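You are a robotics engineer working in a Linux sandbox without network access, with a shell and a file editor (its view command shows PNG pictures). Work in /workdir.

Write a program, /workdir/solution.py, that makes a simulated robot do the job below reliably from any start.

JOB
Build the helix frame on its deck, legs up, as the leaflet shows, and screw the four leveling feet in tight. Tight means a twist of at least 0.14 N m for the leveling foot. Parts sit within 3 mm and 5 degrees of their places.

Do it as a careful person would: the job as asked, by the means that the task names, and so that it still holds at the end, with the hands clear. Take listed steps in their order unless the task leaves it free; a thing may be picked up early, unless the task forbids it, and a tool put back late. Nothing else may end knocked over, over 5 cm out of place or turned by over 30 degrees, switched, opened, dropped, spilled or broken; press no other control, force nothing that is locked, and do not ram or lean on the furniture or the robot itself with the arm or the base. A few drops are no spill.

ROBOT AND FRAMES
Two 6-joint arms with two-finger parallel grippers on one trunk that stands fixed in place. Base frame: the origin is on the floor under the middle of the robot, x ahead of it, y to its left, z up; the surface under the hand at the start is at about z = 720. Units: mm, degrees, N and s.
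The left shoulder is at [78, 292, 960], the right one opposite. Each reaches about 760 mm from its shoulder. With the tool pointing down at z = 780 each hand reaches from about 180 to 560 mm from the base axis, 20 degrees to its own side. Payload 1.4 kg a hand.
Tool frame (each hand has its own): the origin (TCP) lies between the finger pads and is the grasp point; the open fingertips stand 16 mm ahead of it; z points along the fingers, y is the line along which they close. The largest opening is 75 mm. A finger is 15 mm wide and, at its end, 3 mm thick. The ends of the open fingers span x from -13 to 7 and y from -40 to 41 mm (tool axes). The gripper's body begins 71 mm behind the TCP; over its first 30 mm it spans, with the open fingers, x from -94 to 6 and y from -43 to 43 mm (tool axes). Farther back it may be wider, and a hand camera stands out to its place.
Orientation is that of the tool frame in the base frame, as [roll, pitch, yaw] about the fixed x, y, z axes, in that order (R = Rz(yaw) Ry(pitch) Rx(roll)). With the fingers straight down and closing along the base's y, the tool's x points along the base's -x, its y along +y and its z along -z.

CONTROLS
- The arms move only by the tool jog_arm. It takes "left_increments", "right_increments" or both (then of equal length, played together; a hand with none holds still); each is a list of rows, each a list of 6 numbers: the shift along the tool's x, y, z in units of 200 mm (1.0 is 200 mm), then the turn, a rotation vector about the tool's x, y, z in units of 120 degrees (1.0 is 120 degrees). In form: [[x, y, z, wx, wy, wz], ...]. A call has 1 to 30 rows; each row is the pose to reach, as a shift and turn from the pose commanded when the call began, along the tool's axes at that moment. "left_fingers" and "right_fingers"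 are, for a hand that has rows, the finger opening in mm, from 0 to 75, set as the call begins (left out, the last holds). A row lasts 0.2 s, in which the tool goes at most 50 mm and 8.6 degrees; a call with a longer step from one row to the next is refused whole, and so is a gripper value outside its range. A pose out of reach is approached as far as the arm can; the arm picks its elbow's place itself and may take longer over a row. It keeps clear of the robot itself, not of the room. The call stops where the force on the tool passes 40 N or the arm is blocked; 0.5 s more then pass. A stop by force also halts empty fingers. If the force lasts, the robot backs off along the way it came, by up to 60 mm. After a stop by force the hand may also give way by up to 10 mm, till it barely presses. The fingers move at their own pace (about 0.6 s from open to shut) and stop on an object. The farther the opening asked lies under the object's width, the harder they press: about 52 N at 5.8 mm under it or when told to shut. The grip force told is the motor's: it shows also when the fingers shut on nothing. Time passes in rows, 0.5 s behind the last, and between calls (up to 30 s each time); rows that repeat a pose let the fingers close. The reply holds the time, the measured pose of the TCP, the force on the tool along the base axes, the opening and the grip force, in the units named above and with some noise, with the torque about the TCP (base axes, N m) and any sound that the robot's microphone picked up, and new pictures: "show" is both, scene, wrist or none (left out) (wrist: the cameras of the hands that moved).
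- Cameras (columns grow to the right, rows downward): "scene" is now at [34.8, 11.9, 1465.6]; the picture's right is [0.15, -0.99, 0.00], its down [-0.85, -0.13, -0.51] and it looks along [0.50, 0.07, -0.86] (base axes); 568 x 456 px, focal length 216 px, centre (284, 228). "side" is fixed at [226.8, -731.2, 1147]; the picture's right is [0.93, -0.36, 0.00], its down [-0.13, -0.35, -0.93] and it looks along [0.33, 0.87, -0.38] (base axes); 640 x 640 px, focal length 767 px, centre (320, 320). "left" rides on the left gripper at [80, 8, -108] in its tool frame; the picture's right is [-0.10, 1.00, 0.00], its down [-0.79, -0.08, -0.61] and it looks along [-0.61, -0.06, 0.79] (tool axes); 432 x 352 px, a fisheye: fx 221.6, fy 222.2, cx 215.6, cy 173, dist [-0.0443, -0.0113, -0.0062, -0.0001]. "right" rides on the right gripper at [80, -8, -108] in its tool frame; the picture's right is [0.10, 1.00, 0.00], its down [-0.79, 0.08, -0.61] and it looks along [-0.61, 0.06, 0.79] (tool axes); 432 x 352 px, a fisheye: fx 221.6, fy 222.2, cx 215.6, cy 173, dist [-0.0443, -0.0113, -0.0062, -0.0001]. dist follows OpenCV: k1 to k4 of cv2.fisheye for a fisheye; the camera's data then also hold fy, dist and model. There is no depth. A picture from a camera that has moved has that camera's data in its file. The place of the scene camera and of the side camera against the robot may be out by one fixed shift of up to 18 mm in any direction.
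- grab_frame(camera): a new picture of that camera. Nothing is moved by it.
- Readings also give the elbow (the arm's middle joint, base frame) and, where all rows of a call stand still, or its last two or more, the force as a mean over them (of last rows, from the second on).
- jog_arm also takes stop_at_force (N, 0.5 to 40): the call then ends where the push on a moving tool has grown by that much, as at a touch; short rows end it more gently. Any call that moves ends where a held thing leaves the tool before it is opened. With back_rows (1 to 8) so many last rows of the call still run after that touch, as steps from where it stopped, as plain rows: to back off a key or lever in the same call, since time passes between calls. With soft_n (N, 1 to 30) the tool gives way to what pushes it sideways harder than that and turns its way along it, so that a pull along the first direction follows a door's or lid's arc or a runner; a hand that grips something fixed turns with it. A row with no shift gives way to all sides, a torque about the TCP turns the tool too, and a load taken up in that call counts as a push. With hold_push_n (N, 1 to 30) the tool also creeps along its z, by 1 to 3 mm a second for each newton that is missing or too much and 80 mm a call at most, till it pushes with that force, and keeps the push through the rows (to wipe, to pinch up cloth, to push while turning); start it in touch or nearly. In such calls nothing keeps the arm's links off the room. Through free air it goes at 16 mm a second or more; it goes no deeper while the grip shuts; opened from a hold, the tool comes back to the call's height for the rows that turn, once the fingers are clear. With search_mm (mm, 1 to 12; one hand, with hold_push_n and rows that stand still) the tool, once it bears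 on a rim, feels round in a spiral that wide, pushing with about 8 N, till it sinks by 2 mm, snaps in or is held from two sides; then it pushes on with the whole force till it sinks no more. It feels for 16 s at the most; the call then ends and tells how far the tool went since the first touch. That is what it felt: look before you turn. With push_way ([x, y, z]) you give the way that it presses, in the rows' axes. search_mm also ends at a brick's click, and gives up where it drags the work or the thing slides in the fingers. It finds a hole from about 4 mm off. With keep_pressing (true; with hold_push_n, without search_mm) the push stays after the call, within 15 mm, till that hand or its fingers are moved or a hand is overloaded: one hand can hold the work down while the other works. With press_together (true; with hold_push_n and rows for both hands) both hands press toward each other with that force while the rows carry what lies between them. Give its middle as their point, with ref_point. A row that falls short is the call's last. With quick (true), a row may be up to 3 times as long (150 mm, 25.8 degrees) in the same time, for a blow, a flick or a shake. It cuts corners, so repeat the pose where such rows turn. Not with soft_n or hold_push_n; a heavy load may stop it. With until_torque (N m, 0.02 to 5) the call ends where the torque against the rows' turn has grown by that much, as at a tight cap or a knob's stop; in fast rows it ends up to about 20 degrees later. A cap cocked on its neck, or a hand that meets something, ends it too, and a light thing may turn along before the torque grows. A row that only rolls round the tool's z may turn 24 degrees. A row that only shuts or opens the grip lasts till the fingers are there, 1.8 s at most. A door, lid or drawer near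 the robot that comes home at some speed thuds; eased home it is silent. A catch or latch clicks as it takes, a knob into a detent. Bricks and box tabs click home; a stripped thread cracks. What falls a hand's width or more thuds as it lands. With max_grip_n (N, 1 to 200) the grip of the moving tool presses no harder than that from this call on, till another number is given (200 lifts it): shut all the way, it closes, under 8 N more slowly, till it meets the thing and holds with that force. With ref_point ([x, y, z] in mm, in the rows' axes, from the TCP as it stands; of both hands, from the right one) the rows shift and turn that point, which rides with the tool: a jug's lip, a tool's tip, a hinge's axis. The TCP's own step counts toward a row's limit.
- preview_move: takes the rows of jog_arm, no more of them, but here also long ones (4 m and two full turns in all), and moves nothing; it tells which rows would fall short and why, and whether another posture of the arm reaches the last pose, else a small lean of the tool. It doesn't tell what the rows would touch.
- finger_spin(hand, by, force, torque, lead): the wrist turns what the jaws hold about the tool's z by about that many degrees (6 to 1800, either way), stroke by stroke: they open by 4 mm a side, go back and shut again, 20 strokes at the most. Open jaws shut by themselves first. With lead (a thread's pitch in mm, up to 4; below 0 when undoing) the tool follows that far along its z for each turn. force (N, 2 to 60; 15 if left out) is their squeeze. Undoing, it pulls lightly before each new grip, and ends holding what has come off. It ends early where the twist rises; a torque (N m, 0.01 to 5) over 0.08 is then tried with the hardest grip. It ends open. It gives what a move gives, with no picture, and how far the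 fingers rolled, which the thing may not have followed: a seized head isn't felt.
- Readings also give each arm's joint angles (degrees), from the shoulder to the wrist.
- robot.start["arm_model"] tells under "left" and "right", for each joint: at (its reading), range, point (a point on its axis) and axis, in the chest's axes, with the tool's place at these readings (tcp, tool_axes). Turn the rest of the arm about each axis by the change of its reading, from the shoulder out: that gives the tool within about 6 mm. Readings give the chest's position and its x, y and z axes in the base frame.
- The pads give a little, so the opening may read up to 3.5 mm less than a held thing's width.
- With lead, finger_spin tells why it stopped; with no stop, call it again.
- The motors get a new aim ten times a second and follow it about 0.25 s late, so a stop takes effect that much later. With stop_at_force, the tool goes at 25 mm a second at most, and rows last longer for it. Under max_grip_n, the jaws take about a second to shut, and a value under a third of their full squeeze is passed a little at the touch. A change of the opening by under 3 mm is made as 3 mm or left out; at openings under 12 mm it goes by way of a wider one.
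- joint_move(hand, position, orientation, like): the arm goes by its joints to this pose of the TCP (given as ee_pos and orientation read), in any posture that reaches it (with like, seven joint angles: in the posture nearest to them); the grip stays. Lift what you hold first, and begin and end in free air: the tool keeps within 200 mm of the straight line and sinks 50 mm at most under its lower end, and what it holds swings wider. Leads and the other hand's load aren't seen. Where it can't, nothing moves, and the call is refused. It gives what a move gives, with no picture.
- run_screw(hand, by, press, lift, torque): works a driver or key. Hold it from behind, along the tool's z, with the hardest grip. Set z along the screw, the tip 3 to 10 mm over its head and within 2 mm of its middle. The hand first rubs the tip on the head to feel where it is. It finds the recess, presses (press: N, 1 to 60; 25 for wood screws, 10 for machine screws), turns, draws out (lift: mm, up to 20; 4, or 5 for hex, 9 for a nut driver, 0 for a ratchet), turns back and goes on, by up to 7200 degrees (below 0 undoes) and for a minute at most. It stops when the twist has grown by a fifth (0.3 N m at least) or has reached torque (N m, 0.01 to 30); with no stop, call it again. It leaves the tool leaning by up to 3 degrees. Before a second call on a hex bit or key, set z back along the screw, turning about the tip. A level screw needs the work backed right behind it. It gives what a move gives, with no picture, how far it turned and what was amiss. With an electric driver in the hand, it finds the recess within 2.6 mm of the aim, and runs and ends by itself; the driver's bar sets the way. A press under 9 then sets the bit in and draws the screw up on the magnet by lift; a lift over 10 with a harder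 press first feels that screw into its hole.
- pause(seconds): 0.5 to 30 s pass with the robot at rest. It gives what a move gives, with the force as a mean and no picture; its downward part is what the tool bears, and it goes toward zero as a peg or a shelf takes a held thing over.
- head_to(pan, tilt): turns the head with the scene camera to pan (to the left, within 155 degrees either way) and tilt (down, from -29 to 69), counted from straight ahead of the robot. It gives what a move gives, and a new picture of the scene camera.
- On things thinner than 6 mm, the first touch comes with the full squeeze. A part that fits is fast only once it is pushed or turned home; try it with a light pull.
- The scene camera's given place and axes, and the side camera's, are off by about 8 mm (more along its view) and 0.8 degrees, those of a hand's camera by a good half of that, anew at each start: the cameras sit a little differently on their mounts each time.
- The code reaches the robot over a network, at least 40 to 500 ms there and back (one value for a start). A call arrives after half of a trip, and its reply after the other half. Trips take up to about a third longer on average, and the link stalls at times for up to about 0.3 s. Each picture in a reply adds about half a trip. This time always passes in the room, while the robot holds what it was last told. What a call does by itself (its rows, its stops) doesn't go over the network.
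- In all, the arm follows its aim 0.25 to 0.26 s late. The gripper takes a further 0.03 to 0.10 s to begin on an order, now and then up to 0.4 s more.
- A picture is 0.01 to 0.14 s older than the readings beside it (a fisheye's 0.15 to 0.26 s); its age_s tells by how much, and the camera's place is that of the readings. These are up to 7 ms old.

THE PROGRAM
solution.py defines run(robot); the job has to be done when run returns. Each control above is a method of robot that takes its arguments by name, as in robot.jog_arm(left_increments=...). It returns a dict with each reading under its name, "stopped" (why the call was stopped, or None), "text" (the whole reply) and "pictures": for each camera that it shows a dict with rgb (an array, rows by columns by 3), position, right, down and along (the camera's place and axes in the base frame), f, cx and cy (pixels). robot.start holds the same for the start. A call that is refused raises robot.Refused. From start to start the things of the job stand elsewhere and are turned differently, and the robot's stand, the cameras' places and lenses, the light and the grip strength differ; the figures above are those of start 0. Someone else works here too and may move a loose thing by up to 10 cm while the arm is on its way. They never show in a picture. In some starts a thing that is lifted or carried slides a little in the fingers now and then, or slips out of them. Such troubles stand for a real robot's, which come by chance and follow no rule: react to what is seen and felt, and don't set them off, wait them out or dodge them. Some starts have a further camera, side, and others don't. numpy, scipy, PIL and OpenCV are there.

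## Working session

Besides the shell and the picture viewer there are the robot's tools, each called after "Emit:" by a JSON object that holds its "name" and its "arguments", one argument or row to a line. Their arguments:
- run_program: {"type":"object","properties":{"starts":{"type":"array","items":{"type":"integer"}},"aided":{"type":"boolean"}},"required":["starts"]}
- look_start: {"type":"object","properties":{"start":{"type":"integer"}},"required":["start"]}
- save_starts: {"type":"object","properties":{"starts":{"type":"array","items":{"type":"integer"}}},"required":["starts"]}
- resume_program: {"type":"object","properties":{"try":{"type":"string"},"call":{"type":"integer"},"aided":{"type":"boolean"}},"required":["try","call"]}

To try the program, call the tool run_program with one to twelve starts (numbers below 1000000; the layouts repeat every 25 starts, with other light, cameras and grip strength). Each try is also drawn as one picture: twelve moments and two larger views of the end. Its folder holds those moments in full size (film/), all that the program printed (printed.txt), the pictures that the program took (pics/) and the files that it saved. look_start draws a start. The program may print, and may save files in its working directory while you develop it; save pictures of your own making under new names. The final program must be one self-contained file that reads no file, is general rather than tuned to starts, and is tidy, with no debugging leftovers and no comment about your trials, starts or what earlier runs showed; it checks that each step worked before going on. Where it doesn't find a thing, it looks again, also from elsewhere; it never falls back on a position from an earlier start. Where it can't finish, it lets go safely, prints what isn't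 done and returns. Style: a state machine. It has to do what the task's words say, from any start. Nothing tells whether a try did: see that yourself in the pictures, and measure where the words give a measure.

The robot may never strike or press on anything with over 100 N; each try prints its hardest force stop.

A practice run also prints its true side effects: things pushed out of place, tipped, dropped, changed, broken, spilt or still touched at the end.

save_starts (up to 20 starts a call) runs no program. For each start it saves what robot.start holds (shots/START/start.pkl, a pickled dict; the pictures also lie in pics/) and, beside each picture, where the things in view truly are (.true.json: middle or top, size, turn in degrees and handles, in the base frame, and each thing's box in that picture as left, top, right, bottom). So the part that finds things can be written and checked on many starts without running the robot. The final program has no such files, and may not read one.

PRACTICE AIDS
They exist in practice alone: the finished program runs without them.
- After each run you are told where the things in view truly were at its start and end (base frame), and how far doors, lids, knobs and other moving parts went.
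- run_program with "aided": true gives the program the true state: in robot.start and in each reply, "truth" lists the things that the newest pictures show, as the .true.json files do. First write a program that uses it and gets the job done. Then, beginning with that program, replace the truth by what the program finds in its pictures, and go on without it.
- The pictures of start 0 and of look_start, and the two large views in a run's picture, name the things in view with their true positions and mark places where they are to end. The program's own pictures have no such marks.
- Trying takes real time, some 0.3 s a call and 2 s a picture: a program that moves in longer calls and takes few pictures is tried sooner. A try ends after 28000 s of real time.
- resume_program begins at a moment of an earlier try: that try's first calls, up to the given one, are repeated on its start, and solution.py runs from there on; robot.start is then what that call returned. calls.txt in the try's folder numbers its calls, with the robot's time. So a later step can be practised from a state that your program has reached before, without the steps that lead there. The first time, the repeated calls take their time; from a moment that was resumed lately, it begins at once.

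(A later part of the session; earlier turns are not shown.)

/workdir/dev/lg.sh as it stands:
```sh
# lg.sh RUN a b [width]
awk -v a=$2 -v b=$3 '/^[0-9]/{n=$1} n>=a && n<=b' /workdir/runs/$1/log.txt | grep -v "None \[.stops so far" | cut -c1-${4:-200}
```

Emit:
{"name": "run_program", "arguments": {
  "starts": [195,199,197,201,203,180,190,182,185,183,192,194],
  "aided": true
}}

```text
start 195: the program ran to its end; ended at 1878 s after 700 calls; force stops 0; side effects: none; picture: runs/024_start195/film.png
truly, at the start (base frame, mm): frame deck middle [576.0, -106.0, 740.0], turned -89.0 degrees; long joist middle [566.0, 210.0, 751.0], turned -6.0 degrees; cross joist middle [580.0, 335.0, 755.0], turned -6.0 degrees; long joist middle [561.0, 168.0, 751.0], turned -6.0 degrees; cross joist middle [575.0, 294.0, 755.0], turned -6.0 degrees; long joist middle [557.0, 127.0, 751.0], turned -6.0 degrees; cross joist middle [571.0, 252.0, 755.0], turned -6.0 degrees; frame leg middle [451.0, -485.0, 776.0], turned -82.0 degrees; frame leg middle [521.0, -475.0, 776.0], turned -82.0 degrees; frame leg middle [590.0, -465.0, 776.0], turned -82.0 degrees; frame leg middle [659.0, -456.0, 776.0], turned -82.0 degrees; leveling foot middle [515.0, -319.0, 733.0], turned -15.0 degrees; leveling foot middle [544.0, -423.0, 739.0], turned -159.0 degrees; leveling foot middle [576.0, -366.0, 743.0], turned -82.0 degrees; leveling foot middle [634.0, -402.0, 739.0], turned -67.0 degrees; joist rack middle [568.0, 231.0, 734.0], turned -96.0 degrees
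truly, at the end (base frame, mm): frame deck middle [471.0, -114.0, 740.0], turned -93.0 degrees; long joist middle [471.0, -115.0, 745.0], turned -93.0 degrees; cross joist middle [471.0, -114.0, 749.0], turned -3.0 degrees; long joist middle [576.0, -121.0, 745.0], turned -93.0 degrees; cross joist middle [463.0, -250.0, 749.0], turned -3.0 degrees; long joist middle [367.0, -109.0, 745.0], turned -93.0 degrees; cross joist middle [479.0, 21.0, 749.0], turned -3.0 degrees; frame leg middle [376.0, -227.0, 779.0], turned -96.0 degrees; frame leg middle [390.0, 9.0, 779.0], turned -94.0 degrees; frame leg middle [552.0, -237.0, 779.0], turned -93.0 degrees; frame leg middle [566.0, -2.0, 779.0], turned 177.0 degrees; leveling foot middle [376.0, -227.0, 830.0], turned -13.0 degrees; leveling foot middle [390.0, 9.0, 830.0], turned -66.0 degrees; leveling foot middle [566.0, -2.0, 830.0], turned -5.0 degrees; leveling foot middle [552.0, -237.0, 830.0], turned 12.0 degrees; leg rack middle [549.0, -421.0, 731.0], turned -82.0 degrees
the frame is built and its feet are tight 3

start 199: the program ran to its end; ended at 1582 s after 592 calls; force stops 0; side effects: none; picture: runs/024_start199/film.png
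truly, at the start (base frame, mm): frame deck middle [492.0, -150.0, 740.0], turned -90.0 degrees; long joist middle [498.0, 173.0, 751.0], turned 11.0 degrees; cross joist middle [473.0, 297.0, 755.0], turned 11.0 degrees; long joist middle [506.0, 132.0, 751.0], turned 11.0 degrees; cross joist middle [481.0, 256.0, 755.0], turned 11.0 degrees; long joist middle [514.0, 91.0, 751.0], turned 11.0 degrees; cross joist middle [489.0, 214.0, 755.0], turned 11.0 degrees; frame leg middle [372.0, -529.0, 776.0], turned -83.0 degrees; frame leg middle [442.0, -520.0, 776.0], turned -83.0 degrees; frame leg middle [511.0, -512.0, 776.0], turned -83.0 degrees; frame leg middle [581.0, -503.0, 776.0], turned -83.0 degrees; leveling foot middle [375.0, -481.0, 739.0], turned -90.0 degrees; leveling foot middle [361.0, -429.0, 743.0], turned -103.0 degrees; leveling foot middle [498.0, -467.0, 739.0], turned -100.0 degrees; leveling foot middle [557.0, -349.0, 733.0], turned -96.0 degrees; joist rack middle [493.0, 194.0, 734.0], turned -79.0 degrees
truly, at the end (base frame, mm): frame deck middle [367.0, -149.0, 740.0], turned -90.0 degrees; long joist middle [367.0, -150.0, 745.0], turned -90.0 degrees; cross joist middle [368.0, -285.0, 749.0], turned 0.0 degrees; long joist middle [262.0, -149.0, 745.0], turned -90.0 degrees; cross joist middle [367.0, -14.0, 749.0], turned 0.0 degrees; long joist middle [472.0, -150.0, 745.0], turned 90.0 degrees; cross joist middle [367.0, -149.0, 749.0], turned 0.0 degrees; frame leg middle [279.0, -31.0, 779.0], turned -90.0 degrees; frame leg middle [279.0, -267.0, 779.0], turned -90.0 degrees; frame leg middle [455.0, -31.0, 779.0], turned -91.0 degrees; frame leg middle [456.0, -268.0, 779.0], turned -91.0 degrees; leveling foot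 middle [279.0, -31.0, 830.0], turned 53.0 degrees; leveling foot middle [279.0, -267.0, 830.0], turned -96.0 degrees; leveling foot middle [455.0, -31.0, 830.0], turned -92.0 degrees; leveling foot middle [456.0, -268.0, 830.0], turned 30.0 degrees; leg rack middle [470.0, -466.0, 731.0], turned -83.0 degrees
the frame is built and its feet are tight 1

start 197: the program ran to its end; ended at 1675 s after 596 calls; force stops 0; side effects: none; picture: runs/024_start197/film.png
truly, at the start (base frame, mm): frame deck middle [523.0, -149.0, 740.0], turned -87.0 degrees; long joist middle [487.0, 165.0, 751.0], turned -2.0 degrees; cross joist middle [491.0, 290.0, 755.0], turned -2.0 degrees; long joist middle [486.0, 123.0, 751.0], turned -2.0 degrees; cross joist middle [490.0, 248.0, 755.0], turned -2.0 degrees; long joist middle [485.0, 81.0, 751.0], turned -2.0 degrees; cross joist middle [489.0, 207.0, 755.0], turned -2.0 degrees; frame leg middle [363.0, -525.0, 776.0], turned -91.0 degrees; frame leg middle [433.0, -526.0, 776.0], turned -91.0 degrees; frame leg middle [503.0, -527.0, 776.0], turned -91.0 degrees; frame leg middle [573.0, -527.0, 776.0], turned -91.0 degrees; leveling foot middle [377.0, -355.0, 733.0], turned 24.0 degrees; leveling foot middle [367.0, -466.0, 739.0], turned -94.0 degrees; leveling foot middle [454.0, -351.0, 733.0], turned -4.0 degrees; leveling foot middle [580.0, -463.0, 739.0], turned 70.0 degrees; leg rack middle [469.0, -476.0, 731.0], turned -91.0 degrees
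truly, at the end (base frame, mm): frame deck middle [376.0, -152.0, 740.0], turned -88.0 degrees; long joist middle [376.0, -152.0, 745.0], turned -88.0 degrees; cross joist middle [381.0, -287.0, 749.0], turned 2.0 degrees; long joist middle [271.0, -156.0, 745.0], turned -88.0 degrees; cross joist middle [376.0, -152.0, 749.0], turned 2.0 degrees; long joist middle [481.0, -148.0, 745.0], turned 92.0 degrees; cross joist middle [371.0, -17.0, 749.0], turned 2.0 degrees; frame leg middle [284.0, -37.0, 779.0], turned -89.0 degrees; frame leg middle [292.0, -273.0, 779.0], turned -88.0 degrees; frame leg middle [459.0, -30.0, 779.0], turned -88.0 degrees; frame leg middle [469.0, -267.0, 779.0], turned -88.0 degrees; leveling foot middle [459.0, -30.0, 830.0], turned -4.0 degrees; leveling foot middle [292.0, -273.0, 830.0], turned -150.0 degrees; leveling foot middle [284.0, -37.0, 830.0], turned 6.0 degrees; leveling foot middle [469.0, -267.0, 830.0], turned -167.0 degrees; leg rack middle [469.0, -476.0, 731.0], turned -91.0 degrees
the frame is built and its feet are tight 0

start 201: the program ran to its end; ended at 1658 s after 661 calls; force stops 0; side effects: none; picture: runs/024_start201/film.png
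truly, at the start (base frame, mm): frame deck middle [538.0, -117.0, 740.0], turned -5.0 degrees; long joist middle [553.0, 219.0, 751.0], turned -7.0 degrees; cross joist middle [569.0, 344.0, 755.0], turned -7.0 degrees; long joist middle [547.0, 177.0, 751.0], turned -7.0 degrees; cross joist middle [563.0, 302.0, 755.0], turned -7.0 degrees; long joist middle [542.0, 136.0, 751.0], turned -7.0 degrees; cross joist middle [558.0, 261.0, 755.0], turned -7.0 degrees; frame leg middle [456.0, -454.0, 776.0], turned -89.0 degrees; frame leg middle [526.0, -453.0, 776.0], turned -89.0 degrees; frame leg middle [596.0, -451.0, 776.0], turned -89.0 degrees; frame leg middle [666.0, -450.0, 776.0], turned -89.0 degrees; leveling foot middle [565.0, -387.0, 739.0], turned 64.0 degrees; leveling foot middle [512.0, -272.0, 733.0], turned 136.0 degrees; leveling foot middle [585.0, -306.0, 739.0], turned -176.0 degrees; leveling foot middle [657.0, -409.0, 739.0], turned 84.0 degrees; leg rack middle [560.0, -402.0, 731.0], turned -89.0 degrees
truly, at the end (base frame, mm): frame deck middle [412.0, -100.0, 740.0], turned -6.0 degrees; long joist middle [423.0, 5.0, 745.0], turned -6.0 degrees; cross joist middle [547.0, -114.0, 749.0], turned -96.0 degrees; long joist middle [413.0, -100.0, 745.0], turned -6.0 degrees; cross joist middle [412.0, -100.0, 749.0], turned -96.0 degrees; long joist middle [402.0, -204.0, 745.0], turned -6.0 degrees; cross joist middle [278.0, -86.0, 749.0], turned -96.0 degrees; frame leg middle [286.0, -176.0, 779.0], turned -96.0 degrees; frame leg middle [303.0, -1.0, 779.0], turned -97.0 degrees; frame leg middle [521.0, -199.0, 779.0], turned -4.0 degrees; frame leg middle [539.0, -24.0, 779.0], turned -96.0 degrees; leveling foot middle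 [539.0, -24.0, 830.0], turned 12.0 degrees; leveling foot middle [303.0, -1.0, 830.0], turned 43.0 degrees; leveling foot middle [521.0, -199.0, 830.0], turned -167.0 degrees; leveling foot middle [286.0, -176.0, 830.0], turned -112.0 degrees; leg rack middle [560.0, -402.0, 731.0], turned -89.0 degrees
the frame is built and its feet are tight 1

start 203: the program ran to its end; ended at 1785 s after 614 calls; force stops 0; side effects: none; picture: runs/024_start203/film.png
truly, at the start (base frame, mm): frame deck middle [549.0, -114.0, 740.0], turned -92.0 degrees; long joist middle [562.0, 187.0, 751.0], turned 0.0 degrees; cross joist middle [562.0, 313.0, 755.0], turned 0.0 degrees; long joist middle [562.0, 145.0, 751.0], turned 0.0 degrees; cross joist middle [562.0, 271.0, 755.0], turned 0.0 degrees; long joist middle [562.0, 103.0, 751.0], turned 0.0 degrees; cross joist middle [562.0, 229.0, 755.0], turned 0.0 degrees; frame leg middle [412.0, -460.0, 776.0], turned -91.0 degrees; frame leg middle [482.0, -461.0, 776.0], turned -91.0 degrees; frame leg middle [552.0, -462.0, 776.0], turned -91.0 degrees; frame leg middle [622.0, -463.0, 776.0], turned -91.0 degrees; leveling foot middle [519.0, -412.0, 739.0], turned 90.0 degrees; leveling foot middle [428.0, -403.0, 739.0], turned -19.0 degrees; leveling foot middle [616.0, -323.0, 739.0], turned -128.0 degrees; leveling foot middle [602.0, -402.0, 739.0], turned -102.0 degrees; leg rack middle [518.0, -411.0, 731.0], turned -91.0 degrees
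truly, at the end (base frame, mm): frame deck middle [416.0, -120.0, 740.0], turned -94.0 degrees; long joist middle [312.0, -112.0, 745.0], turned -94.0 degrees; cross joist middle [426.0, 15.0, 749.0], turned -4.0 degrees; long joist middle [416.0, -120.0, 745.0], turned -94.0 degrees; cross joist middle [416.0, -120.0, 749.0], turned -4.0 degrees; long joist middle [521.0, -128.0, 745.0], turned -94.0 degrees; cross joist middle [406.0, -255.0, 749.0], turned -4.0 degrees; frame leg middle [495.0, -245.0, 779.0], turned 175.0 degrees; frame leg middle [320.0, -232.0, 779.0], turned 175.0 degrees; frame leg middle [513.0, -9.0, 779.0], turned -95.0 degrees; frame leg middle [337.0, 4.0, 779.0], turned -8.0 degrees; leveling foot middle [337.0, 4.0, 830.0], turned -7.0 degrees; leveling foot middle [320.0, -232.0, 830.0], turned -99.0 degrees; leveling foot middle [495.0, -245.0, 830.0], turned -87.0 degrees; leveling foot middle [513.0, -9.0, 830.0], turned -60.0 degrees; leg rack middle [518.0, -411.0, 731.0], turned -91.0 degrees
the frame is built and its feet are tight 0

start 180: the program ran to its end; ended at 1943 s after 707 calls; force stops 0; side effects: none; picture: runs/024_start180/film.png
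truly, at the start (base frame, mm): frame deck middle [546.0, 80.0, 740.0], turned -90.0 degrees; long joist middle [532.0, 372.0, 751.0], turned -2.0 degrees; cross joist middle [536.0, 498.0, 755.0], turned -2.0 degrees; long joist middle [531.0, 331.0, 751.0], turned -2.0 degrees; cross joist middle [535.0, 456.0, 755.0], turned -2.0 degrees; long joist middle [529.0, 289.0, 751.0], turned -2.0 degrees; cross joist middle [533.0, 414.0, 755.0], turned -2.0 degrees; frame leg middle [391.0, -337.0, 776.0], turned -83.0 degrees; frame leg middle [461.0, -328.0, 776.0], turned -83.0 degrees; frame leg middle [530.0, -319.0, 776.0], turned -83.0 degrees; frame leg middle [599.0, -310.0, 776.0], turned -83.0 degrees; leveling foot middle [589.0, -270.0, 739.0], turned -163.0 degrees; leveling foot middle [562.0, -156.0, 733.0], turned -147.0 degrees; leveling foot middle [453.0, -204.0, 737.0], turned -140.0 degrees; leveling foot middle [462.0, -271.0, 739.0], turned -84.0 degrees; leg rack middle [489.0, -274.0, 731.0], turned -83.0 degrees
truly, at the end (base frame, mm): frame deck middle [448.0, 89.0, 740.0], turned -91.0 degrees; long joist middle [448.0, 89.0, 745.0], turned -91.0 degrees; cross joist middle [450.0, 224.0, 749.0], turned -1.0 degrees; long joist middle [343.0, 90.0, 745.0], turned -91.0 degrees; cross joist middle [448.0, 89.0, 749.0], turned -1.0 degrees; long joist middle [553.0, 87.0, 745.0], turned -91.0 degrees; cross joist middle [445.0, -47.0, 749.0], turned -1.0 degrees; frame leg middle [534.0, -30.0, 779.0], turned -91.0 degrees; frame leg middle [537.0, 206.0, 779.0], turned -1.0 degrees; frame leg middle [358.0, -28.0, 779.0], turned 177.0 degrees; frame leg middle [361.0, 208.0, 779.0], turned -1.0 degrees; leveling foot middle [537.0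, 206.0, 830.0], turned 54.0 degrees; leveling foot middle [361.0, 208.0, 830.0], turned -80.0 degrees; leveling foot middle [534.0, -30.0, 830.0], turned -149.0 degrees; leveling foot middle [358.0, -28.0, 830.0], turned -123.0 degrees; leg rack middle [489.0, -274.0, 731.0], turned -83.0 degrees
the frame is built and its feet are tight 3

start 190: the program ran to its end; ended at 762 s after 242 calls; force stops 0; side effects: frame deck on the floor; frame cross0 on the floor; frame long2 on the floor; frame cross2 on the floor; frame long0 is still touched; picture: runs/024_start190/film.png
truly, at the start (base frame, mm): frame deck middle [529.0, -24.0, 740.0], turned 171.0 degrees; long joist middle [559.0, 290.0, 751.0], turned 8.0 degrees; cross joist middle [542.0, 415.0, 755.0], turned 8.0 degrees; long joist middle [564.0, 249.0, 751.0], turned 8.0 degrees; cross joist middle [547.0, 373.0, 755.0], turned 8.0 degrees; long joist middle [570.0, 207.0, 751.0], turned 8.0 degrees; cross joist middle [553.0, 332.0, 755.0], turned 8.0 degrees; frame leg middle [415.0, -368.0, 776.0], turned -87.0 degrees; frame leg middle [485.0, -364.0, 776.0], turned -87.0 degrees; frame leg middle [555.0, -360.0, 776.0], turned -87.0 degrees; frame leg middle [624.0, -356.0, 776.0], turned -87.0 degrees; leveling foot middle [498.0, -215.0, 739.0], turned -94.0 degrees; leveling foot middle [438.0, -319.0, 739.0], turned 47.0 degrees; leveling foot middle [501.0, -295.0, 739.0], turned 74.0 degrees; leveling foot middle [635.0, -221.0, 739.0], turned -172.0 degrees; leg rack middle [517.0, -312.0, 731.0], turned -87.0 degrees
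truly, at the end (base frame, mm): frame deck middle [156.0, -163.0, 101.0], turned 39.0 degrees; long joist middle [102.0, -94.0, 161.0], turned -141.0 degrees; cross joist middle [48.0, -243.0, 94.0], turned -51.0 degrees; long joist middle [154.0, -160.0, 96.0], turned -141.0 degrees; cross joist middle [466.0, -24.0, 740.0], turned 0.0 degrees; long joist middle [207.0, -225.0, 33.0], turned -141.0 degrees; cross joist middle [258.0, -73.0, 94.0], turned -51.0 degrees; frame leg middle [412.0, -422.0, 776.0], turned -81.0 degrees; frame leg middle [481.0, -411.0, 776.0], turned -81.0 degrees; frame leg middle [550.0, -399.0, 776.0], turned -80.0 degrees; frame leg middle [619.0, -388.0, 776.0], turned -81.0 degrees; leveling foot middle [444.0, -277.0, 741.0], turned -10.0 degrees; leveling foot middle [430.0, -370.0, 739.0], turned 52.0 degrees; leveling foot middle [490.0, -341.0, 739.0], turned 80.0 degrees; leveling foot middle [615.0, -253.0, 739.0], turned -166.0 degrees; leg rack middle [507.0, -356.0, 731.0], turned -81.0 degrees
not done: 1 x cross joist, 4 x leg, 4 x foot 19

start 182: the program ran to its end; ended at 1517 s after 595 calls; force stops 0; side effects: none; picture: runs/024_start182/film.png
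truly, at the start (base frame, mm): frame deck middle [519.0, -44.0, 740.0], turned -88.0 degrees; long joist middle [524.0, 269.0, 751.0], turned -1.0 degrees; cross joist middle [526.0, 395.0, 755.0], turned -1.0 degrees; long joist middle [523.0, 227.0, 751.0], turned -1.0 degrees; cross joist middle [525.0, 353.0, 755.0], turned -1.0 degrees; long joist middle [522.0, 185.0, 751.0], turned -1.0 degrees; cross joist middle [525.0, 311.0, 755.0], turned -1.0 degrees; frame leg middle [365.0, -405.0, 776.0], turned -90.0 degrees; frame leg middle [435.0, -405.0, 776.0], turned -90.0 degrees; frame leg middle [505.0, -405.0, 776.0], turned -90.0 degrees; frame leg middle [575.0, -405.0, 776.0], turned -90.0 degrees; leveling foot middle [433.0, -360.0, 739.0], turned 123.0 degrees; leveling foot middle [367.0, -282.0, 737.0], turned 177.0 degrees; leveling foot middle [495.0, -332.0, 739.0], turned -84.0 degrees; leveling foot middle [555.0, -273.0, 739.0], turned -56.0 degrees; joist rack middle [524.0, 290.0, 734.0], turned -91.0 degrees
truly, at the end (base frame, mm): frame deck middle [376.0, -52.0, 740.0], turned -89.0 degrees; long joist middle [376.0, -51.0, 745.0], turned -90.0 degrees; cross joist middle [376.0, -52.0, 749.0], turned 1.0 degrees; long joist middle [271.0, -53.0, 745.0], turned -90.0 degrees; cross joist middle [377.0, -187.0, 749.0], turned 1.0 degrees; long joist middle [481.0, -50.0, 745.0], turned -89.0 degrees; cross joist middle [375.0, 84.0, 749.0], turned 1.0 degrees; frame leg middle [286.0, 65.0, 779.0], turned -90.0 degrees; frame leg middle [289.0, -171.0, 779.0], turned -89.0 degrees; frame leg middle [465.0, -169.0, 779.0], turned -180.0 degrees; frame leg middle [463.0, 67.0, 779.0], turned -92.0 degrees; leveling foot middle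 [289.0, -171.0, 830.0], turned 64.0 degrees; leveling foot middle [463.0, 67.0, 830.0], turned 108.0 degrees; leveling foot middle [286.0, 65.0, 830.0], turned -155.0 degrees; leveling foot middle [465.0, -169.0, 830.0], turned 50.0 degrees; leg rack middle [470.0, -355.0, 731.0], turned -90.0 degrees
the frame is built and its feet are tight 1

start 185: the program ran to its end; ended at 1612 s after 602 calls; force stops 0; side effects: none; picture: runs/024_start185/film.png
truly, at the start (base frame, mm): frame deck middle [408.0, -117.0, 740.0], turned 8.0 degrees; long joist middle [410.0, 195.0, 751.0], turned -2.0 degrees; cross joist middle [415.0, 321.0, 755.0], turned -2.0 degrees; long joist middle [408.0, 153.0, 751.0], turned -2.0 degrees; cross joist middle [413.0, 279.0, 755.0], turned -2.0 degrees; long joist middle [407.0, 111.0, 751.0], turned -2.0 degrees; cross joist middle [412.0, 237.0, 755.0], turned -2.0 degrees; frame leg middle [262.0, -451.0, 776.0], turned -94.0 degrees; frame leg middle [332.0, -455.0, 776.0], turned -94.0 degrees; frame leg middle [402.0, -460.0, 776.0], turned -94.0 degrees; frame leg middle [472.0, -465.0, 776.0], turned -94.0 degrees; leveling foot middle [276.0, -321.0, 739.0], turned 100.0 degrees; leveling foot middle [358.0, -293.0, 735.0], turned 23.0 degrees; leveling foot middle [427.0, -396.0, 739.0], turned -51.0 degrees; leveling foot middle [483.0, -389.0, 737.0], turned 48.0 degrees; leg rack middle [371.0, -408.0, 731.0], turned -94.0 degrees
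truly, at the end (base frame, mm): frame deck middle [374.0, -115.0, 740.0], turned 8.0 degrees; long joist middle [360.0, -11.0, 745.0], turned 8.0 degrees; cross joist middle [509.0, -95.0, 749.0], turned -82.0 degrees; long joist middle [375.0, -115.0, 745.0], turned 8.0 degrees; cross joist middle [374.0, -114.0, 749.0], turned -82.0 degrees; long joist middle [390.0, -219.0, 745.0], turned 8.0 degrees; cross joist middle [241.0, -134.0, 749.0], turned -82.0 degrees; frame leg middle [270.0, -219.0, 779.0], turned -82.0 degrees; frame leg middle [245.0, -45.0, 779.0], turned -83.0 degrees; frame leg middle [504.0, -185.0, 779.0], turned -172.0 degrees; frame leg middle [479.0, -10.0, 779.0], turned -82.0 degrees; leveling foot middle [270.0, -219.0, 830.0], turned -174.0 degrees; leveling foot middle [245.0, -45.0, 830.0], turned -33.0 degrees; leveling foot middle [504.0, -185.0, 830.0], turned 142.0 degrees; leveling foot middle [479.0, -10.0, 830.0], turned -43.0 degrees; leg rack middle [370.0, -408.0, 731.0], turned -94.0 degrees
the frame is built and its feet are tight 0

start 183: the program ran to its end; ended at 1525 s after 585 calls; force stops 0; side effects: none; picture: runs/024_start183/film.png
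truly, at the start (base frame, mm): frame deck middle [401.0, -109.0, 740.0], turned -90.0 degrees; long joist middle [381.0, 189.0, 751.0], turned 0.0 degrees; cross joist middle [382.0, 314.0, 755.0], turned 0.0 degrees; long joist middle [381.0, 147.0, 751.0], turned 0.0 degrees; cross joist middle [382.0, 273.0, 755.0], turned 0.0 degrees; long joist middle [381.0, 105.0, 751.0], turned 0.0 degrees; cross joist middle [381.0, 231.0, 755.0], turned 0.0 degrees; frame leg middle [278.0, -443.0, 776.0], turned -99.0 degrees; frame leg middle [347.0, -454.0, 776.0], turned -99.0 degrees; frame leg middle [417.0, -464.0, 776.0], turned -99.0 degrees; frame leg middle [486.0, -475.0, 776.0], turned -99.0 degrees; leveling foot middle [293.0, -344.0, 743.0], turned -99.0 degrees; leveling foot middle [351.0, -408.0, 739.0], turned -126.0 degrees; leveling foot middle [448.0, -426.0, 739.0], turned -90.0 degrees; leveling foot middle [484.0, -315.0, 733.0], turned -105.0 degrees; leg rack middle [389.0, -410.0, 731.0], turned -99.0 degrees
truly, at the end (base frame, mm): frame deck middle [353.0, -113.0, 740.0], turned -91.0 degrees; long joist middle [353.0, -114.0, 745.0], turned -91.0 degrees; cross joist middle [352.0, -249.0, 749.0], turned -1.0 degrees; long joist middle [248.0, -112.0, 745.0], turned -91.0 degrees; cross joist middle [354.0, -113.0, 749.0], turned -1.0 degrees; long joist middle [458.0, -115.0, 745.0], turned 89.0 degrees; cross joist middle [355.0, 22.0, 749.0], turned -1.0 degrees; frame leg middle [267.0, 6.0, 779.0], turned -92.0 degrees; frame leg middle [443.0, 4.0, 779.0], turned -92.0 degrees; frame leg middle [263.0, -230.0, 779.0], turned -91.0 degrees; frame leg middle [439.0, -233.0, 779.0], turned 176.0 degrees; leveling foot middle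 [263.0, -230.0, 830.0], turned -76.0 degrees; leveling foot middle [443.0, 4.0, 830.0], turned -89.0 degrees; leveling foot middle [267.0, 6.0, 830.0], turned 151.0 degrees; leveling foot middle [439.0, -233.0, 830.0], turned 5.0 degrees; leg rack middle [389.0, -409.0, 731.0], turned -99.0 degrees
the frame is built and its feet are tight 0

start 192: the program ran to its end; ended at 1640 s after 628 calls; force stops 0; side effects: none; picture: runs/024_start192/film.png
truly, at the start (base frame, mm): frame deck middle [510.0, -39.0, 740.0], turned -90.0 degrees; long joist middle [497.0, 255.0, 751.0], turned 2.0 degrees; cross joist middle [493.0, 381.0, 755.0], turned 2.0 degrees; long joist middle [498.0, 213.0, 751.0], turned 2.0 degrees; cross joist middle [494.0, 339.0, 755.0], turned 2.0 degrees; long joist middle [500.0, 172.0, 751.0], turned 2.0 degrees; cross joist middle [495.0, 297.0, 755.0], turned 2.0 degrees; frame leg middle [365.0, -405.0, 776.0], turned -90.0 degrees; frame leg middle [435.0, -405.0, 776.0], turned -90.0 degrees; frame leg middle [505.0, -405.0, 776.0], turned -90.0 degrees; frame leg middle [575.0, -405.0, 776.0], turned -90.0 degrees; leveling foot middle [439.0, -236.0, 733.0], turned 153.0 degrees; leveling foot middle [456.0, -363.0, 739.0], turned -77.0 degrees; leveling foot middle [352.0, -207.0, 733.0], turned 27.0 degrees; leveling foot middle [529.0, -273.0, 739.0], turned -114.0 degrees; joist rack middle [496.0, 276.0, 734.0], turned -88.0 degrees
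truly, at the end (base frame, mm): frame deck middle [378.0, -20.0, 740.0], turned -91.0 degrees; long joist middle [273.0, -18.0, 745.0], turned -91.0 degrees; cross joist middle [381.0, 115.0, 749.0], turned -1.0 degrees; long joist middle [378.0, -20.0, 745.0], turned -91.0 degrees; cross joist middle [377.0, -20.0, 749.0], turned -1.0 degrees; long joist middle [483.0, -22.0, 745.0], turned -91.0 degrees; cross joist middle [374.0, -155.0, 749.0], turned -1.0 degrees; frame leg middle [463.0, -140.0, 779.0], turned 178.0 degrees; frame leg middle [286.0, -136.0, 779.0], turned -93.0 degrees; frame leg middle [468.0, 96.0, 779.0], turned 88.0 degrees; frame leg middle [292.0, 101.0, 779.0], turned -2.0 degrees; leveling foot middle [468.0, 96.0, 830.0], turned -41.0 degrees; leveling foot middle [463.0, -140.0, 830.0], turned -126.0 degrees; leveling foot middle [292.0, 101.0, 830.0], turned 42.0 degrees; leveling foot middle [286.0, -136.0, 830.0], turned 3.0 degrees; leg rack middle [470.0, -355.0, 731.0], turned -90.0 degrees
the frame is built and its feet are tight 2

start 194: the program ran to its end; ended at 1642 s after 596 calls; force stops 0; side effects: none; picture: runs/024_start194/film.png
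truly, at the start (base frame, mm): frame deck middle [478.0, -45.0, 740.0], turned -92.0 degrees; long joist middle [463.0, 246.0, 751.0], turned 0.0 degrees; cross joist middle [464.0, 372.0, 755.0], turned 0.0 degrees; long joist middle [462.0, 204.0, 751.0], turned 0.0 degrees; cross joist middle [463.0, 330.0, 755.0], turned 0.0 degrees; long joist middle [462.0, 162.0, 751.0], turned 0.0 degrees; cross joist middle [463.0, 288.0, 755.0], turned 0.0 degrees; frame leg middle [406.0, -416.0, 776.0], turned -91.0 degrees; frame leg middle [476.0, -418.0, 776.0], turned -91.0 degrees; frame leg middle [546.0, -420.0, 776.0], turned -91.0 degrees; frame leg middle [616.0, -422.0, 776.0], turned -91.0 degrees; leveling foot middle [409.0, -316.0, 743.0], turned -91.0 degrees; leveling foot middle [563.0, -344.0, 737.0], turned 148.0 degrees; leveling foot middle [400.0, -260.0, 733.0], turned 44.0 degrees; leveling foot middle [470.0, -341.0, 737.0], turned 160.0 degrees; joist rack middle [463.0, 267.0, 734.0], turned -90.0 degrees
truly, at the end (base frame, mm): frame deck middle [387.0, -73.0, 740.0], turned -85.0 degrees; long joist middle [282.0, -81.0, 745.0], turned -85.0 degrees; cross joist middle [375.0, 62.0, 749.0], turned 5.0 degrees; long joist middle [387.0, -73.0, 745.0], turned -85.0 degrees; cross joist middle [387.0, -73.0, 749.0], turned 5.0 degrees; long joist middle [491.0, -64.0, 745.0], turned -85.0 degrees; cross joist middle [399.0, -207.0, 749.0], turned 5.0 degrees; frame leg middle [485.0, -183.0, 779.0], turned -87.0 degrees; frame leg middle [309.0, -198.0, 779.0], turned -86.0 degrees; frame leg middle [289.0, 38.0, 779.0], turned -178.0 degrees; frame leg middle [464.0, 53.0, 779.0], turned 5.0 degrees; leveling foot middle [485.0,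 -183.0, 830.0], turned -72.0 degrees; leveling foot middle [309.0, -198.0, 830.0], turned 17.0 degrees; leveling foot middle [289.0, 38.0, 830.0], turned 137.0 degrees; leveling foot middle [464.0, 53.0, 830.0], turned 51.0 degrees; joist rack middle [463.0, 267.0, 734.0], turned -90.0 degrees
the frame is built and its feet are tight 2
```

```bash
cd /workdir/dev; sh lg.sh 024_start190 95 245 230 | grep -v "misfit" | head -230
```

```text
95 look l   ok 0.84/356 inn [-0.5 1.1 0.8 -0.2 -0.2 -0.0] | cross joist 0.76/60 d[-0.3 0.2 -0.0 0.0 0.0 -0.1] T est-true [-6.6 0.4 0.3] z755 tilt 0/0
96   clasp True 8.2 err [-0.0 0.9 -0.7 -0.1 -0.1 0.1]
97 == choose t=298 cpu=24 tries=1.75 
97 == carry_on t=298 cpu=24 tries=2.0 cross joist left seat 2 stop 3 passed False score 3.1
97 == bring t=298 cpu=24 tries=2.0 
99 look r  W ok 0.85/619 inn [-0.6 -0.4 -0.1 -0.2 0.0 -0.3]
100 look l +  ok 0.88/483 inn [0.1 -0.8 -2.1 0.4 -0.1 0.0] | cross joist 0.75/109 d[1.7 0.1 -1.7 0.1 0.4 -0.1] T est-true [1.4 1.4 -0.2] z845 tilt 1/1 vs [116]
103 == choose t=319 cpu=25 tries=2.0 
103 == take t=319 cpu=25 tries=2.25 cross joist right seat 2 stop 2 passed False score 12.7 grasp 216 w9.0 [-0.5 0.0 -0.9 40.0 0.0 -10.0] axis [0.0 0.0 1.0]
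105 look r   ok 0.92/835 inn [0.1 0.2 -0.3 -0.5 -0.2 -0.1] | cross joist 0.98/85 d[-0.3 -0.9 0.1 -0.0 0.0 0.0] T est-true [1.4 1.5 1.0] z789 tilt 0/1
106 look r   ok 0.78/596 inn [-0.8 0.1 -0.7 -0.4 -0.3 0.1] | cross joist 0.69/53 d[-0.0 0.0 -0.0 0.0 0.0 0.1] T est-true [1.5 1.6 1.0] z789 tilt 0/1
107   clasp True 8.2 err [-0.9 -0.4 -0.3 -0.3 -0.1 0.1]
108 == choose t=337 cpu=26 tries=2.25 
108 == carry_on t=337 cpu=26 tries=2.5 cross joist right seat 2 stop 2 passed False score 20.5
108 == bring t=337 cpu=26 tries=2.5 
110 look l  W ok 0.83/533 inn [1.4 0.2 -0.1 0.4 -0.3 -0.2]
111 look r +  ok 0.88/499 inn [-1.4 1.1 1.0 -0.2 -0.4 0.0] | cross joist 0.69/189 d[3.1 -0.1 -1.2 0.0 0.4 -0.3] T est-true [0.9 1.1 0.5] z821 tilt 1/1
111 == seat t=344 cpu=27 tries=2.5 
113 look r +  ok 0.82/452 inn [-1.0 -1.0 -0.2 -0.0 0.1 -0.1] | cross joist 0.82/225 d[-0.1 -0.0 -0.4 0.1 -0.0 0.0] T est-true [0.4 0.8 0.8] z796 tilt 0/0
119 look r +  ok 0.77/344 inn [0.0 0.4 -0.4 -0.1 -0.2 0.1] | cross joist 0.88/184 d[0.3 0.0 0.6 0.0 -0.0 0.1] T est-true [0.9 1.5 -0.4] z750 tilt 0/0
119 == let_go t=363 cpu=28 tries=2.5 
123 look r +  ok 0.88/667 inn [-1.0 0.9 -0.4 -0.2 -0.2 0.0] | cross joist 0.92/237 d[-0.0 -0.0 -0.0 0.0 -0.0 0.0] T est-true [0.7 1.2 -0.0] z749 tilt 0/0
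123 == choose t=371 cpu=29 tries=2.5 
123 PRINT cross joist 3 is in place
123 == choose t=371 cpu=29 tries=0 
123 == take t=371 cpu=29 tries=0.25 cross joist left seat 0 stop 0 passed False score 14.4 grasp 195 w9.0 [0.3 0.0 -0.9 30.0 0.0 -10.0] axis [0.0 0.0 1.0]
125 look l   ok 0.81/362 inn [-0.1 0.6 2.1 -0.3 -0.2 0.1] | cross joist 0.99/79 d[-1.2 0.2 -0.0 -0.0 0.0 0.0] T est-true [-4.6 0.1 -0.0] z755 tilt 0/0
126 look l   ok 0.74/283 inn [-0.2 0.6 1.1 -0.2 -0.1 0.1] | cross joist 0.63/49 d[-0.0 -0.2 0.0 0.0 -0.0 0.0] T est-true [-4.7 -0.2 -0.0] z755 tilt 0/0
127   clasp True 8.2 err [-1.4 0.1 -0.7 0.0 0.4 0.1]
128 == choose t=392 cpu=29 tries=0.25 
128 == carry_on t=392 cpu=29 tries=0.5 cross joist left seat 0 stop 0 passed False score 21.0
128 == bring t=392 cpu=29 tries=0.5 
130 look r  W ok 0.94/680 inn [0.4 -0.6 0.3 -0.0 -0.3 -0.4]
131 look l +  ok 0.92/449 inn [-0.3 -0.5 -1.7 0.6 0.1 0.2] | cross joist 0.71/123 d[1.8 -0.0 -0.5 -0.0 0.1 -0.1] T est-true [0.9 -0.3 0.1] z806 tilt 2/2 vs [86]
131 == seat t=401 cpu=30 tries=0.5 
133 look l +  ok 0.90/425 inn [-0.7 -1.0 0.3 0.2 -0.1 -0.2] | cross joist 0.72/123 d[0.1 -0.0 -0.1 -0.0 0.0 -0.0] T est-true [0.4 -1.1 -0.2] z798 tilt 0/0
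139 look l +  ok 0.89/353 inn [-0.1 0.2 -1.3 0.1 -0.2 0.1] | cross joist 0.83/82 d[-0.5 -0.0 0.0 0.0 0.3 0.1] T est-true [-1.1 -0.6 -0.8] z749 tilt 0/0
139 == let_go t=420 cpu=31 tries=0.5 
143 look l +  ok 0.91/607 inn [0.1 -0.4 -0.6 0.3 -0.1 -0.0] | cross joist 0.96/194 d[0.0 0.2 -0.0 -0.0 -0.0 -0.0] T est-true [-0.5 -0.3 -0.0] z749 tilt 0/0 vs [193]
143 == choose t=428 cpu=32 tries=0.5 
143 PRINT cross joist 1 is in place
143 == choose t=428 cpu=32 tries=0 
143 == take t=428 cpu=32 tries=0.25 cross joist left seat 1 stop 1 passed False score 15.0 grasp 86 w9.0 [0.0 0.0 -1.0 -50.0 0.0 -10.0] axis [0.0 0.0 1.0]
145 look l   ok 0.93/502 inn [0.9 0.4 1.3 -0.4 -0.2 -0.0] | cross joist 0.99/98 d[-0.4 0.4 0.0 -0.0 0.0 -0.0] T est-true [-2.1 0.4 0.0] z755 tilt 0/0
146 look l   ok 0.85/273 inn [0.0 0.8 0.7 -0.2 -0.1 0.1] | cross joist 0.53/31 d[0.3 -0.0 0.0 0.0 -0.0 -0.0] T est-true [-1.7 0.3 0.0] z755 tilt 0/0
147   clasp True 8.3 err [0.1 1.0 -0.5 0.1 -0.2 0.1]
148 == choose t=450 cpu=32 tries=0.25 
148 == carry_on t=450 cpu=32 tries=0.5 cross joist left seat 1 stop 1 passed False score 21.0
148 == bring t=450 cpu=32 tries=0.5 
150 PRINT the left arm was held up on its way
150 == recover t=456 cpu=32 tries=1.5 
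151   ! jog_arm None ['heard: thud, thud']
151 == survey t=458 cpu=32 tries=1.5 
  locate deck 0.29
  locate joist rack 0.94
  locate leg rack 0.75
153 look s   UNSOUND 0.39/346 inn [0.0 0.0 0.0 0.0 0.0 0.0]
155 look l  W UNSOUND 0.21/184 inn [0.0 0.0 0.0 0.0 0.0 0.0]
155 PRINT the left hand doesn't see the deck where the head does
155 == turn_head t=472 cpu=38 tries=2.5 
156 == survey t=474 cpu=38 tries=2.5 
  locate deck 0.27
  locate joist rack 0.94
  locate leg rack 0.75
158 look s   UNSOUND 0.39/374 inn [0.0 0.0 0.0 0.0 0.0 0.0]
160 look l  W UNSOUND 0.10/79 inn [0.0 0.0 0.0 0.0 0.0 0.0]
160 PRINT the left hand doesn't see the deck where the head does
160 == turn_head t=488 cpu=44 tries=3.5 
161 == survey t=490 cpu=44 tries=3.5 
  locate deck 0.29
  locate joist rack 0.95
  locate leg rack 0.74
163 look s   UNSOUND 0.36/333 inn [0.0 0.0 0.0 0.0 0.0 0.0]
165 look l  W UNSOUND 0.12/102 inn [0.0 0.0 0.0 0.0 0.0 0.0]
165 PRINT the left hand doesn't see the deck where the head does
165 == turn_head t=504 cpu=50 tries=4.5 
166 == survey t=506 cpu=50 tries=4.5 
  locate deck 0.27
  locate joist rack 0.94
  locate leg rack 0.71
168 look s   UNSOUND 0.37/346 inn [0.0 0.0 0.0 0.0 0.0 0.0]
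170 look l  W UNSOUND 0.13/115 inn [0.0 0.0 0.0 0.0 0.0 0.0]
170 PRINT the left hand doesn't see the deck where the head does
170 == turn_head t=520 cpu=57 tries=5.5 
171 == survey t=522 cpu=57 tries=5.5 
  locate deck 0.29
  locate joist rack 0.94
  locate leg rack 0.74
173 look s   UNSOUND 0.40/362 inn [0.0 0.0 0.0 0.0 0.0 0.0]
175 look l  W UNSOUND 0.14/122 inn [0.0 0.0 0.0 0.0 0.0 0.0]
175 PRINT the left hand doesn't see the deck where the head does
175 == turn_head t=536 cpu=63 tries=6.5 
176 == survey t=538 cpu=63 tries=6.5 
  locate deck 0.27
  locate joist rack 0.94
  locate leg rack 0.73
178 look s   UNSOUND 0.38/353 inn [0.0 0.0 0.0 0.0 0.0 0.0]
180 look l  W UNSOUND 0.15/108 inn [0.0 0.0 0.0 0.0 0.0 0.0]
180 PRINT the left hand doesn't see the deck where the head does
180 == turn_head t=553 cpu=70 tries=7.5 
181 == survey t=555 cpu=70 tries=7.5 
  locate deck 0.28
  locate joist rack 0.93
  locate leg rack 0.73
183 look s   UNSOUND 0.37/339 inn [0.0 0.0 0.0 0.0 0.0 0.0]
185 look l  W UNSOUND 0.16/124 inn [0.0 0.0 0.0 0.0 0.0 0.0]
185 PRINT the left hand doesn't see the deck where the head does
185 == turn_head t=570 cpu=75 tries=8.5 
186 == survey t=572 cpu=75 tries=8.5 
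  locate deck 0.27
  locate joist rack 0.94
  locate leg rack 0.72
188 look s   UNSOUND 0.38/363 inn [0.0 0.0 0.0 0.0 0.0 0.0]
190 look l  W UNSOUND 0.09/84 inn [0.0 0.0 0.0 0.0 0.0 0.0]
190 PRINT the left hand doesn't see the deck where the head does
190 == turn_head t=587 cpu=82 tries=9.5 
191 == survey t=590 cpu=82 tries=9.5 
  locate deck 0.28
  locate joist rack 0.94
  locate leg rack 0.72
193 look s   UNSOUND 0.37/334 inn [0.0 0.0 0.0 0.0 0.0 0.0]
195 look l  W UNSOUND 0.13/113 inn [0.0 0.0 0.0 0.0 0.0 0.0]
195 PRINT the left hand doesn't see the deck where the head does
195 == turn_head t=604 cpu=88 tries=10.5 
196 == survey t=607 cpu=88 tries=10.5 
  locate deck 0.27
  locate joist rack 0.94
  locate leg rack 0.72
198 look s   UNSOUND 0.38/362 inn [0.0 0.0 0.0 0.0 0.0 0.0]
200 look l  W UNSOUND 0.15/123 inn [0.0 0.0 0.0 0.0 0.0 0.0]
200 PRINT the left hand doesn't see the deck where the head does
200 == turn_head t=620 cpu=95 tries=11.5 
201 == survey t=623 cpu=95 tries=11.5 
  locate deck 0.27
  locate joist rack 0.95
  locate leg rack 0.72
203 look s   UNSOUND 0.36/326 inn [0.0 0.0 0.0 0.0 0.0 0.0]
205 look l  W UNSOUND 0.10/82 inn [0.0 0.0 0.0 0.0 0.0 0.0]
205 PRINT the left hand doesn't see the deck where the head does
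205 == turn_head t=637 cpu=101 tries=12.5 
206 == survey t=639 cpu=101 tries=12.5 
  locate deck 0.27
  locate joist rack 0.94
  locate leg rack 0.73
208 look s   UNSOUND 0.38/358 inn [0.0 0.0 0.0 0.0 0.0 0.0]
210 look l  W UNSOUND 0.17/150 inn [0.0 0.0 0.0 0.0 0.0 0.0]
210 PRINT the left hand doesn't see the deck where the head does
210 == turn_head t=654 cpu=108 tries=13.5 
211 == survey t=656 cpu=108 tries=13.5 
  locate deck 0.26
  locate joist rack 0.95
  locate leg rack 0.73
213 look s   UNSOUND 0.37/335 inn [0.0 0.0 0.0 0.0 0.0 0.0]
215 look l  W UNSOUND 0.17/128 inn [0.0 0.0 0.0 0.0 0.0 0.0]
215 PRINT the left hand doesn't see the deck where the head does
215 == turn_head t=669 cpu=113 tries=14.5 
216 == survey t=671 cpu=113 tries=14.5 
  locate deck 0.27
  locate joist rack 0.94
  locate leg rack 0.74
218 look s   UNSOUND 0.40/376 inn [0.0 0.0 0.0 0.0 0.0 0.0]
220 look l  W UNSOUND 0.09/76 inn [0.0 0.0 0.0 0.0 0.0 0.0]
220 PRINT the left hand doesn't see the deck where the head does
220 == turn_head t=686 cpu=119 tries=15.5 
221 == survey t=688 cpu=119 tries=15.5 
  locate deck 0.27
  locate joist rack 0.95
  locate leg rack 0.73
223 look s   UNSOUND 0.38/345 inn [0.0 0.0 0.0 0.0 0.0 0.0]
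225 look l  W UNSOUND 0.10/73 inn [0.0 0.0 0.0 0.0 0.0 0.0]
225 PRINT the left hand doesn't see the deck where the head does
225 == turn_head t=704 cpu=126 tries=16.5 
226 == survey t=706 cpu=126 tries=16.5 
  locate deck 0.27
  locate joist rack 0.93
  locate leg rack 0.71
228 look s   UNSOUND 0.37/346 inn [0.0 0.0 0.0 0.0 0.0 0.0]
230 look l  W UNSOUND 0.09/71 inn [0.0 0.0 0.0 0.0 0.0 0.0]
230 PRINT the left hand doesn't see the deck where the head does
230 == turn_head t=721 cpu=132 tries=17.5 
231 == survey t=723 cpu=132 tries=17.5 
  locate deck 0.30
  locate joist rack 0.94
  locate leg rack 0.75
233 look s   UNSOUND 0.51/343 inn [0.0 0.0 0.0 0.0 0.0 0.0]
235 look l  W UNSOUND 0.21/171 inn [0.0 0.0 0.0 0.0 0.0 0.0]
235 PRINT the left hand doesn't see the deck where the head does
235 == give_up t=739 cpu=138 tries=18.5 
235 == lay_down t=739 cpu=138 tries=18.5 
237 look l  W UNSOUND 0.36/209 inn [0.0 0.0 0.0 0.0 0.0 0.0]
241 == finish t=758 cpu=139 tries=18.5 
242 PRINT not done: 1 x cross joist, 4 x leg, 4 x foot
```

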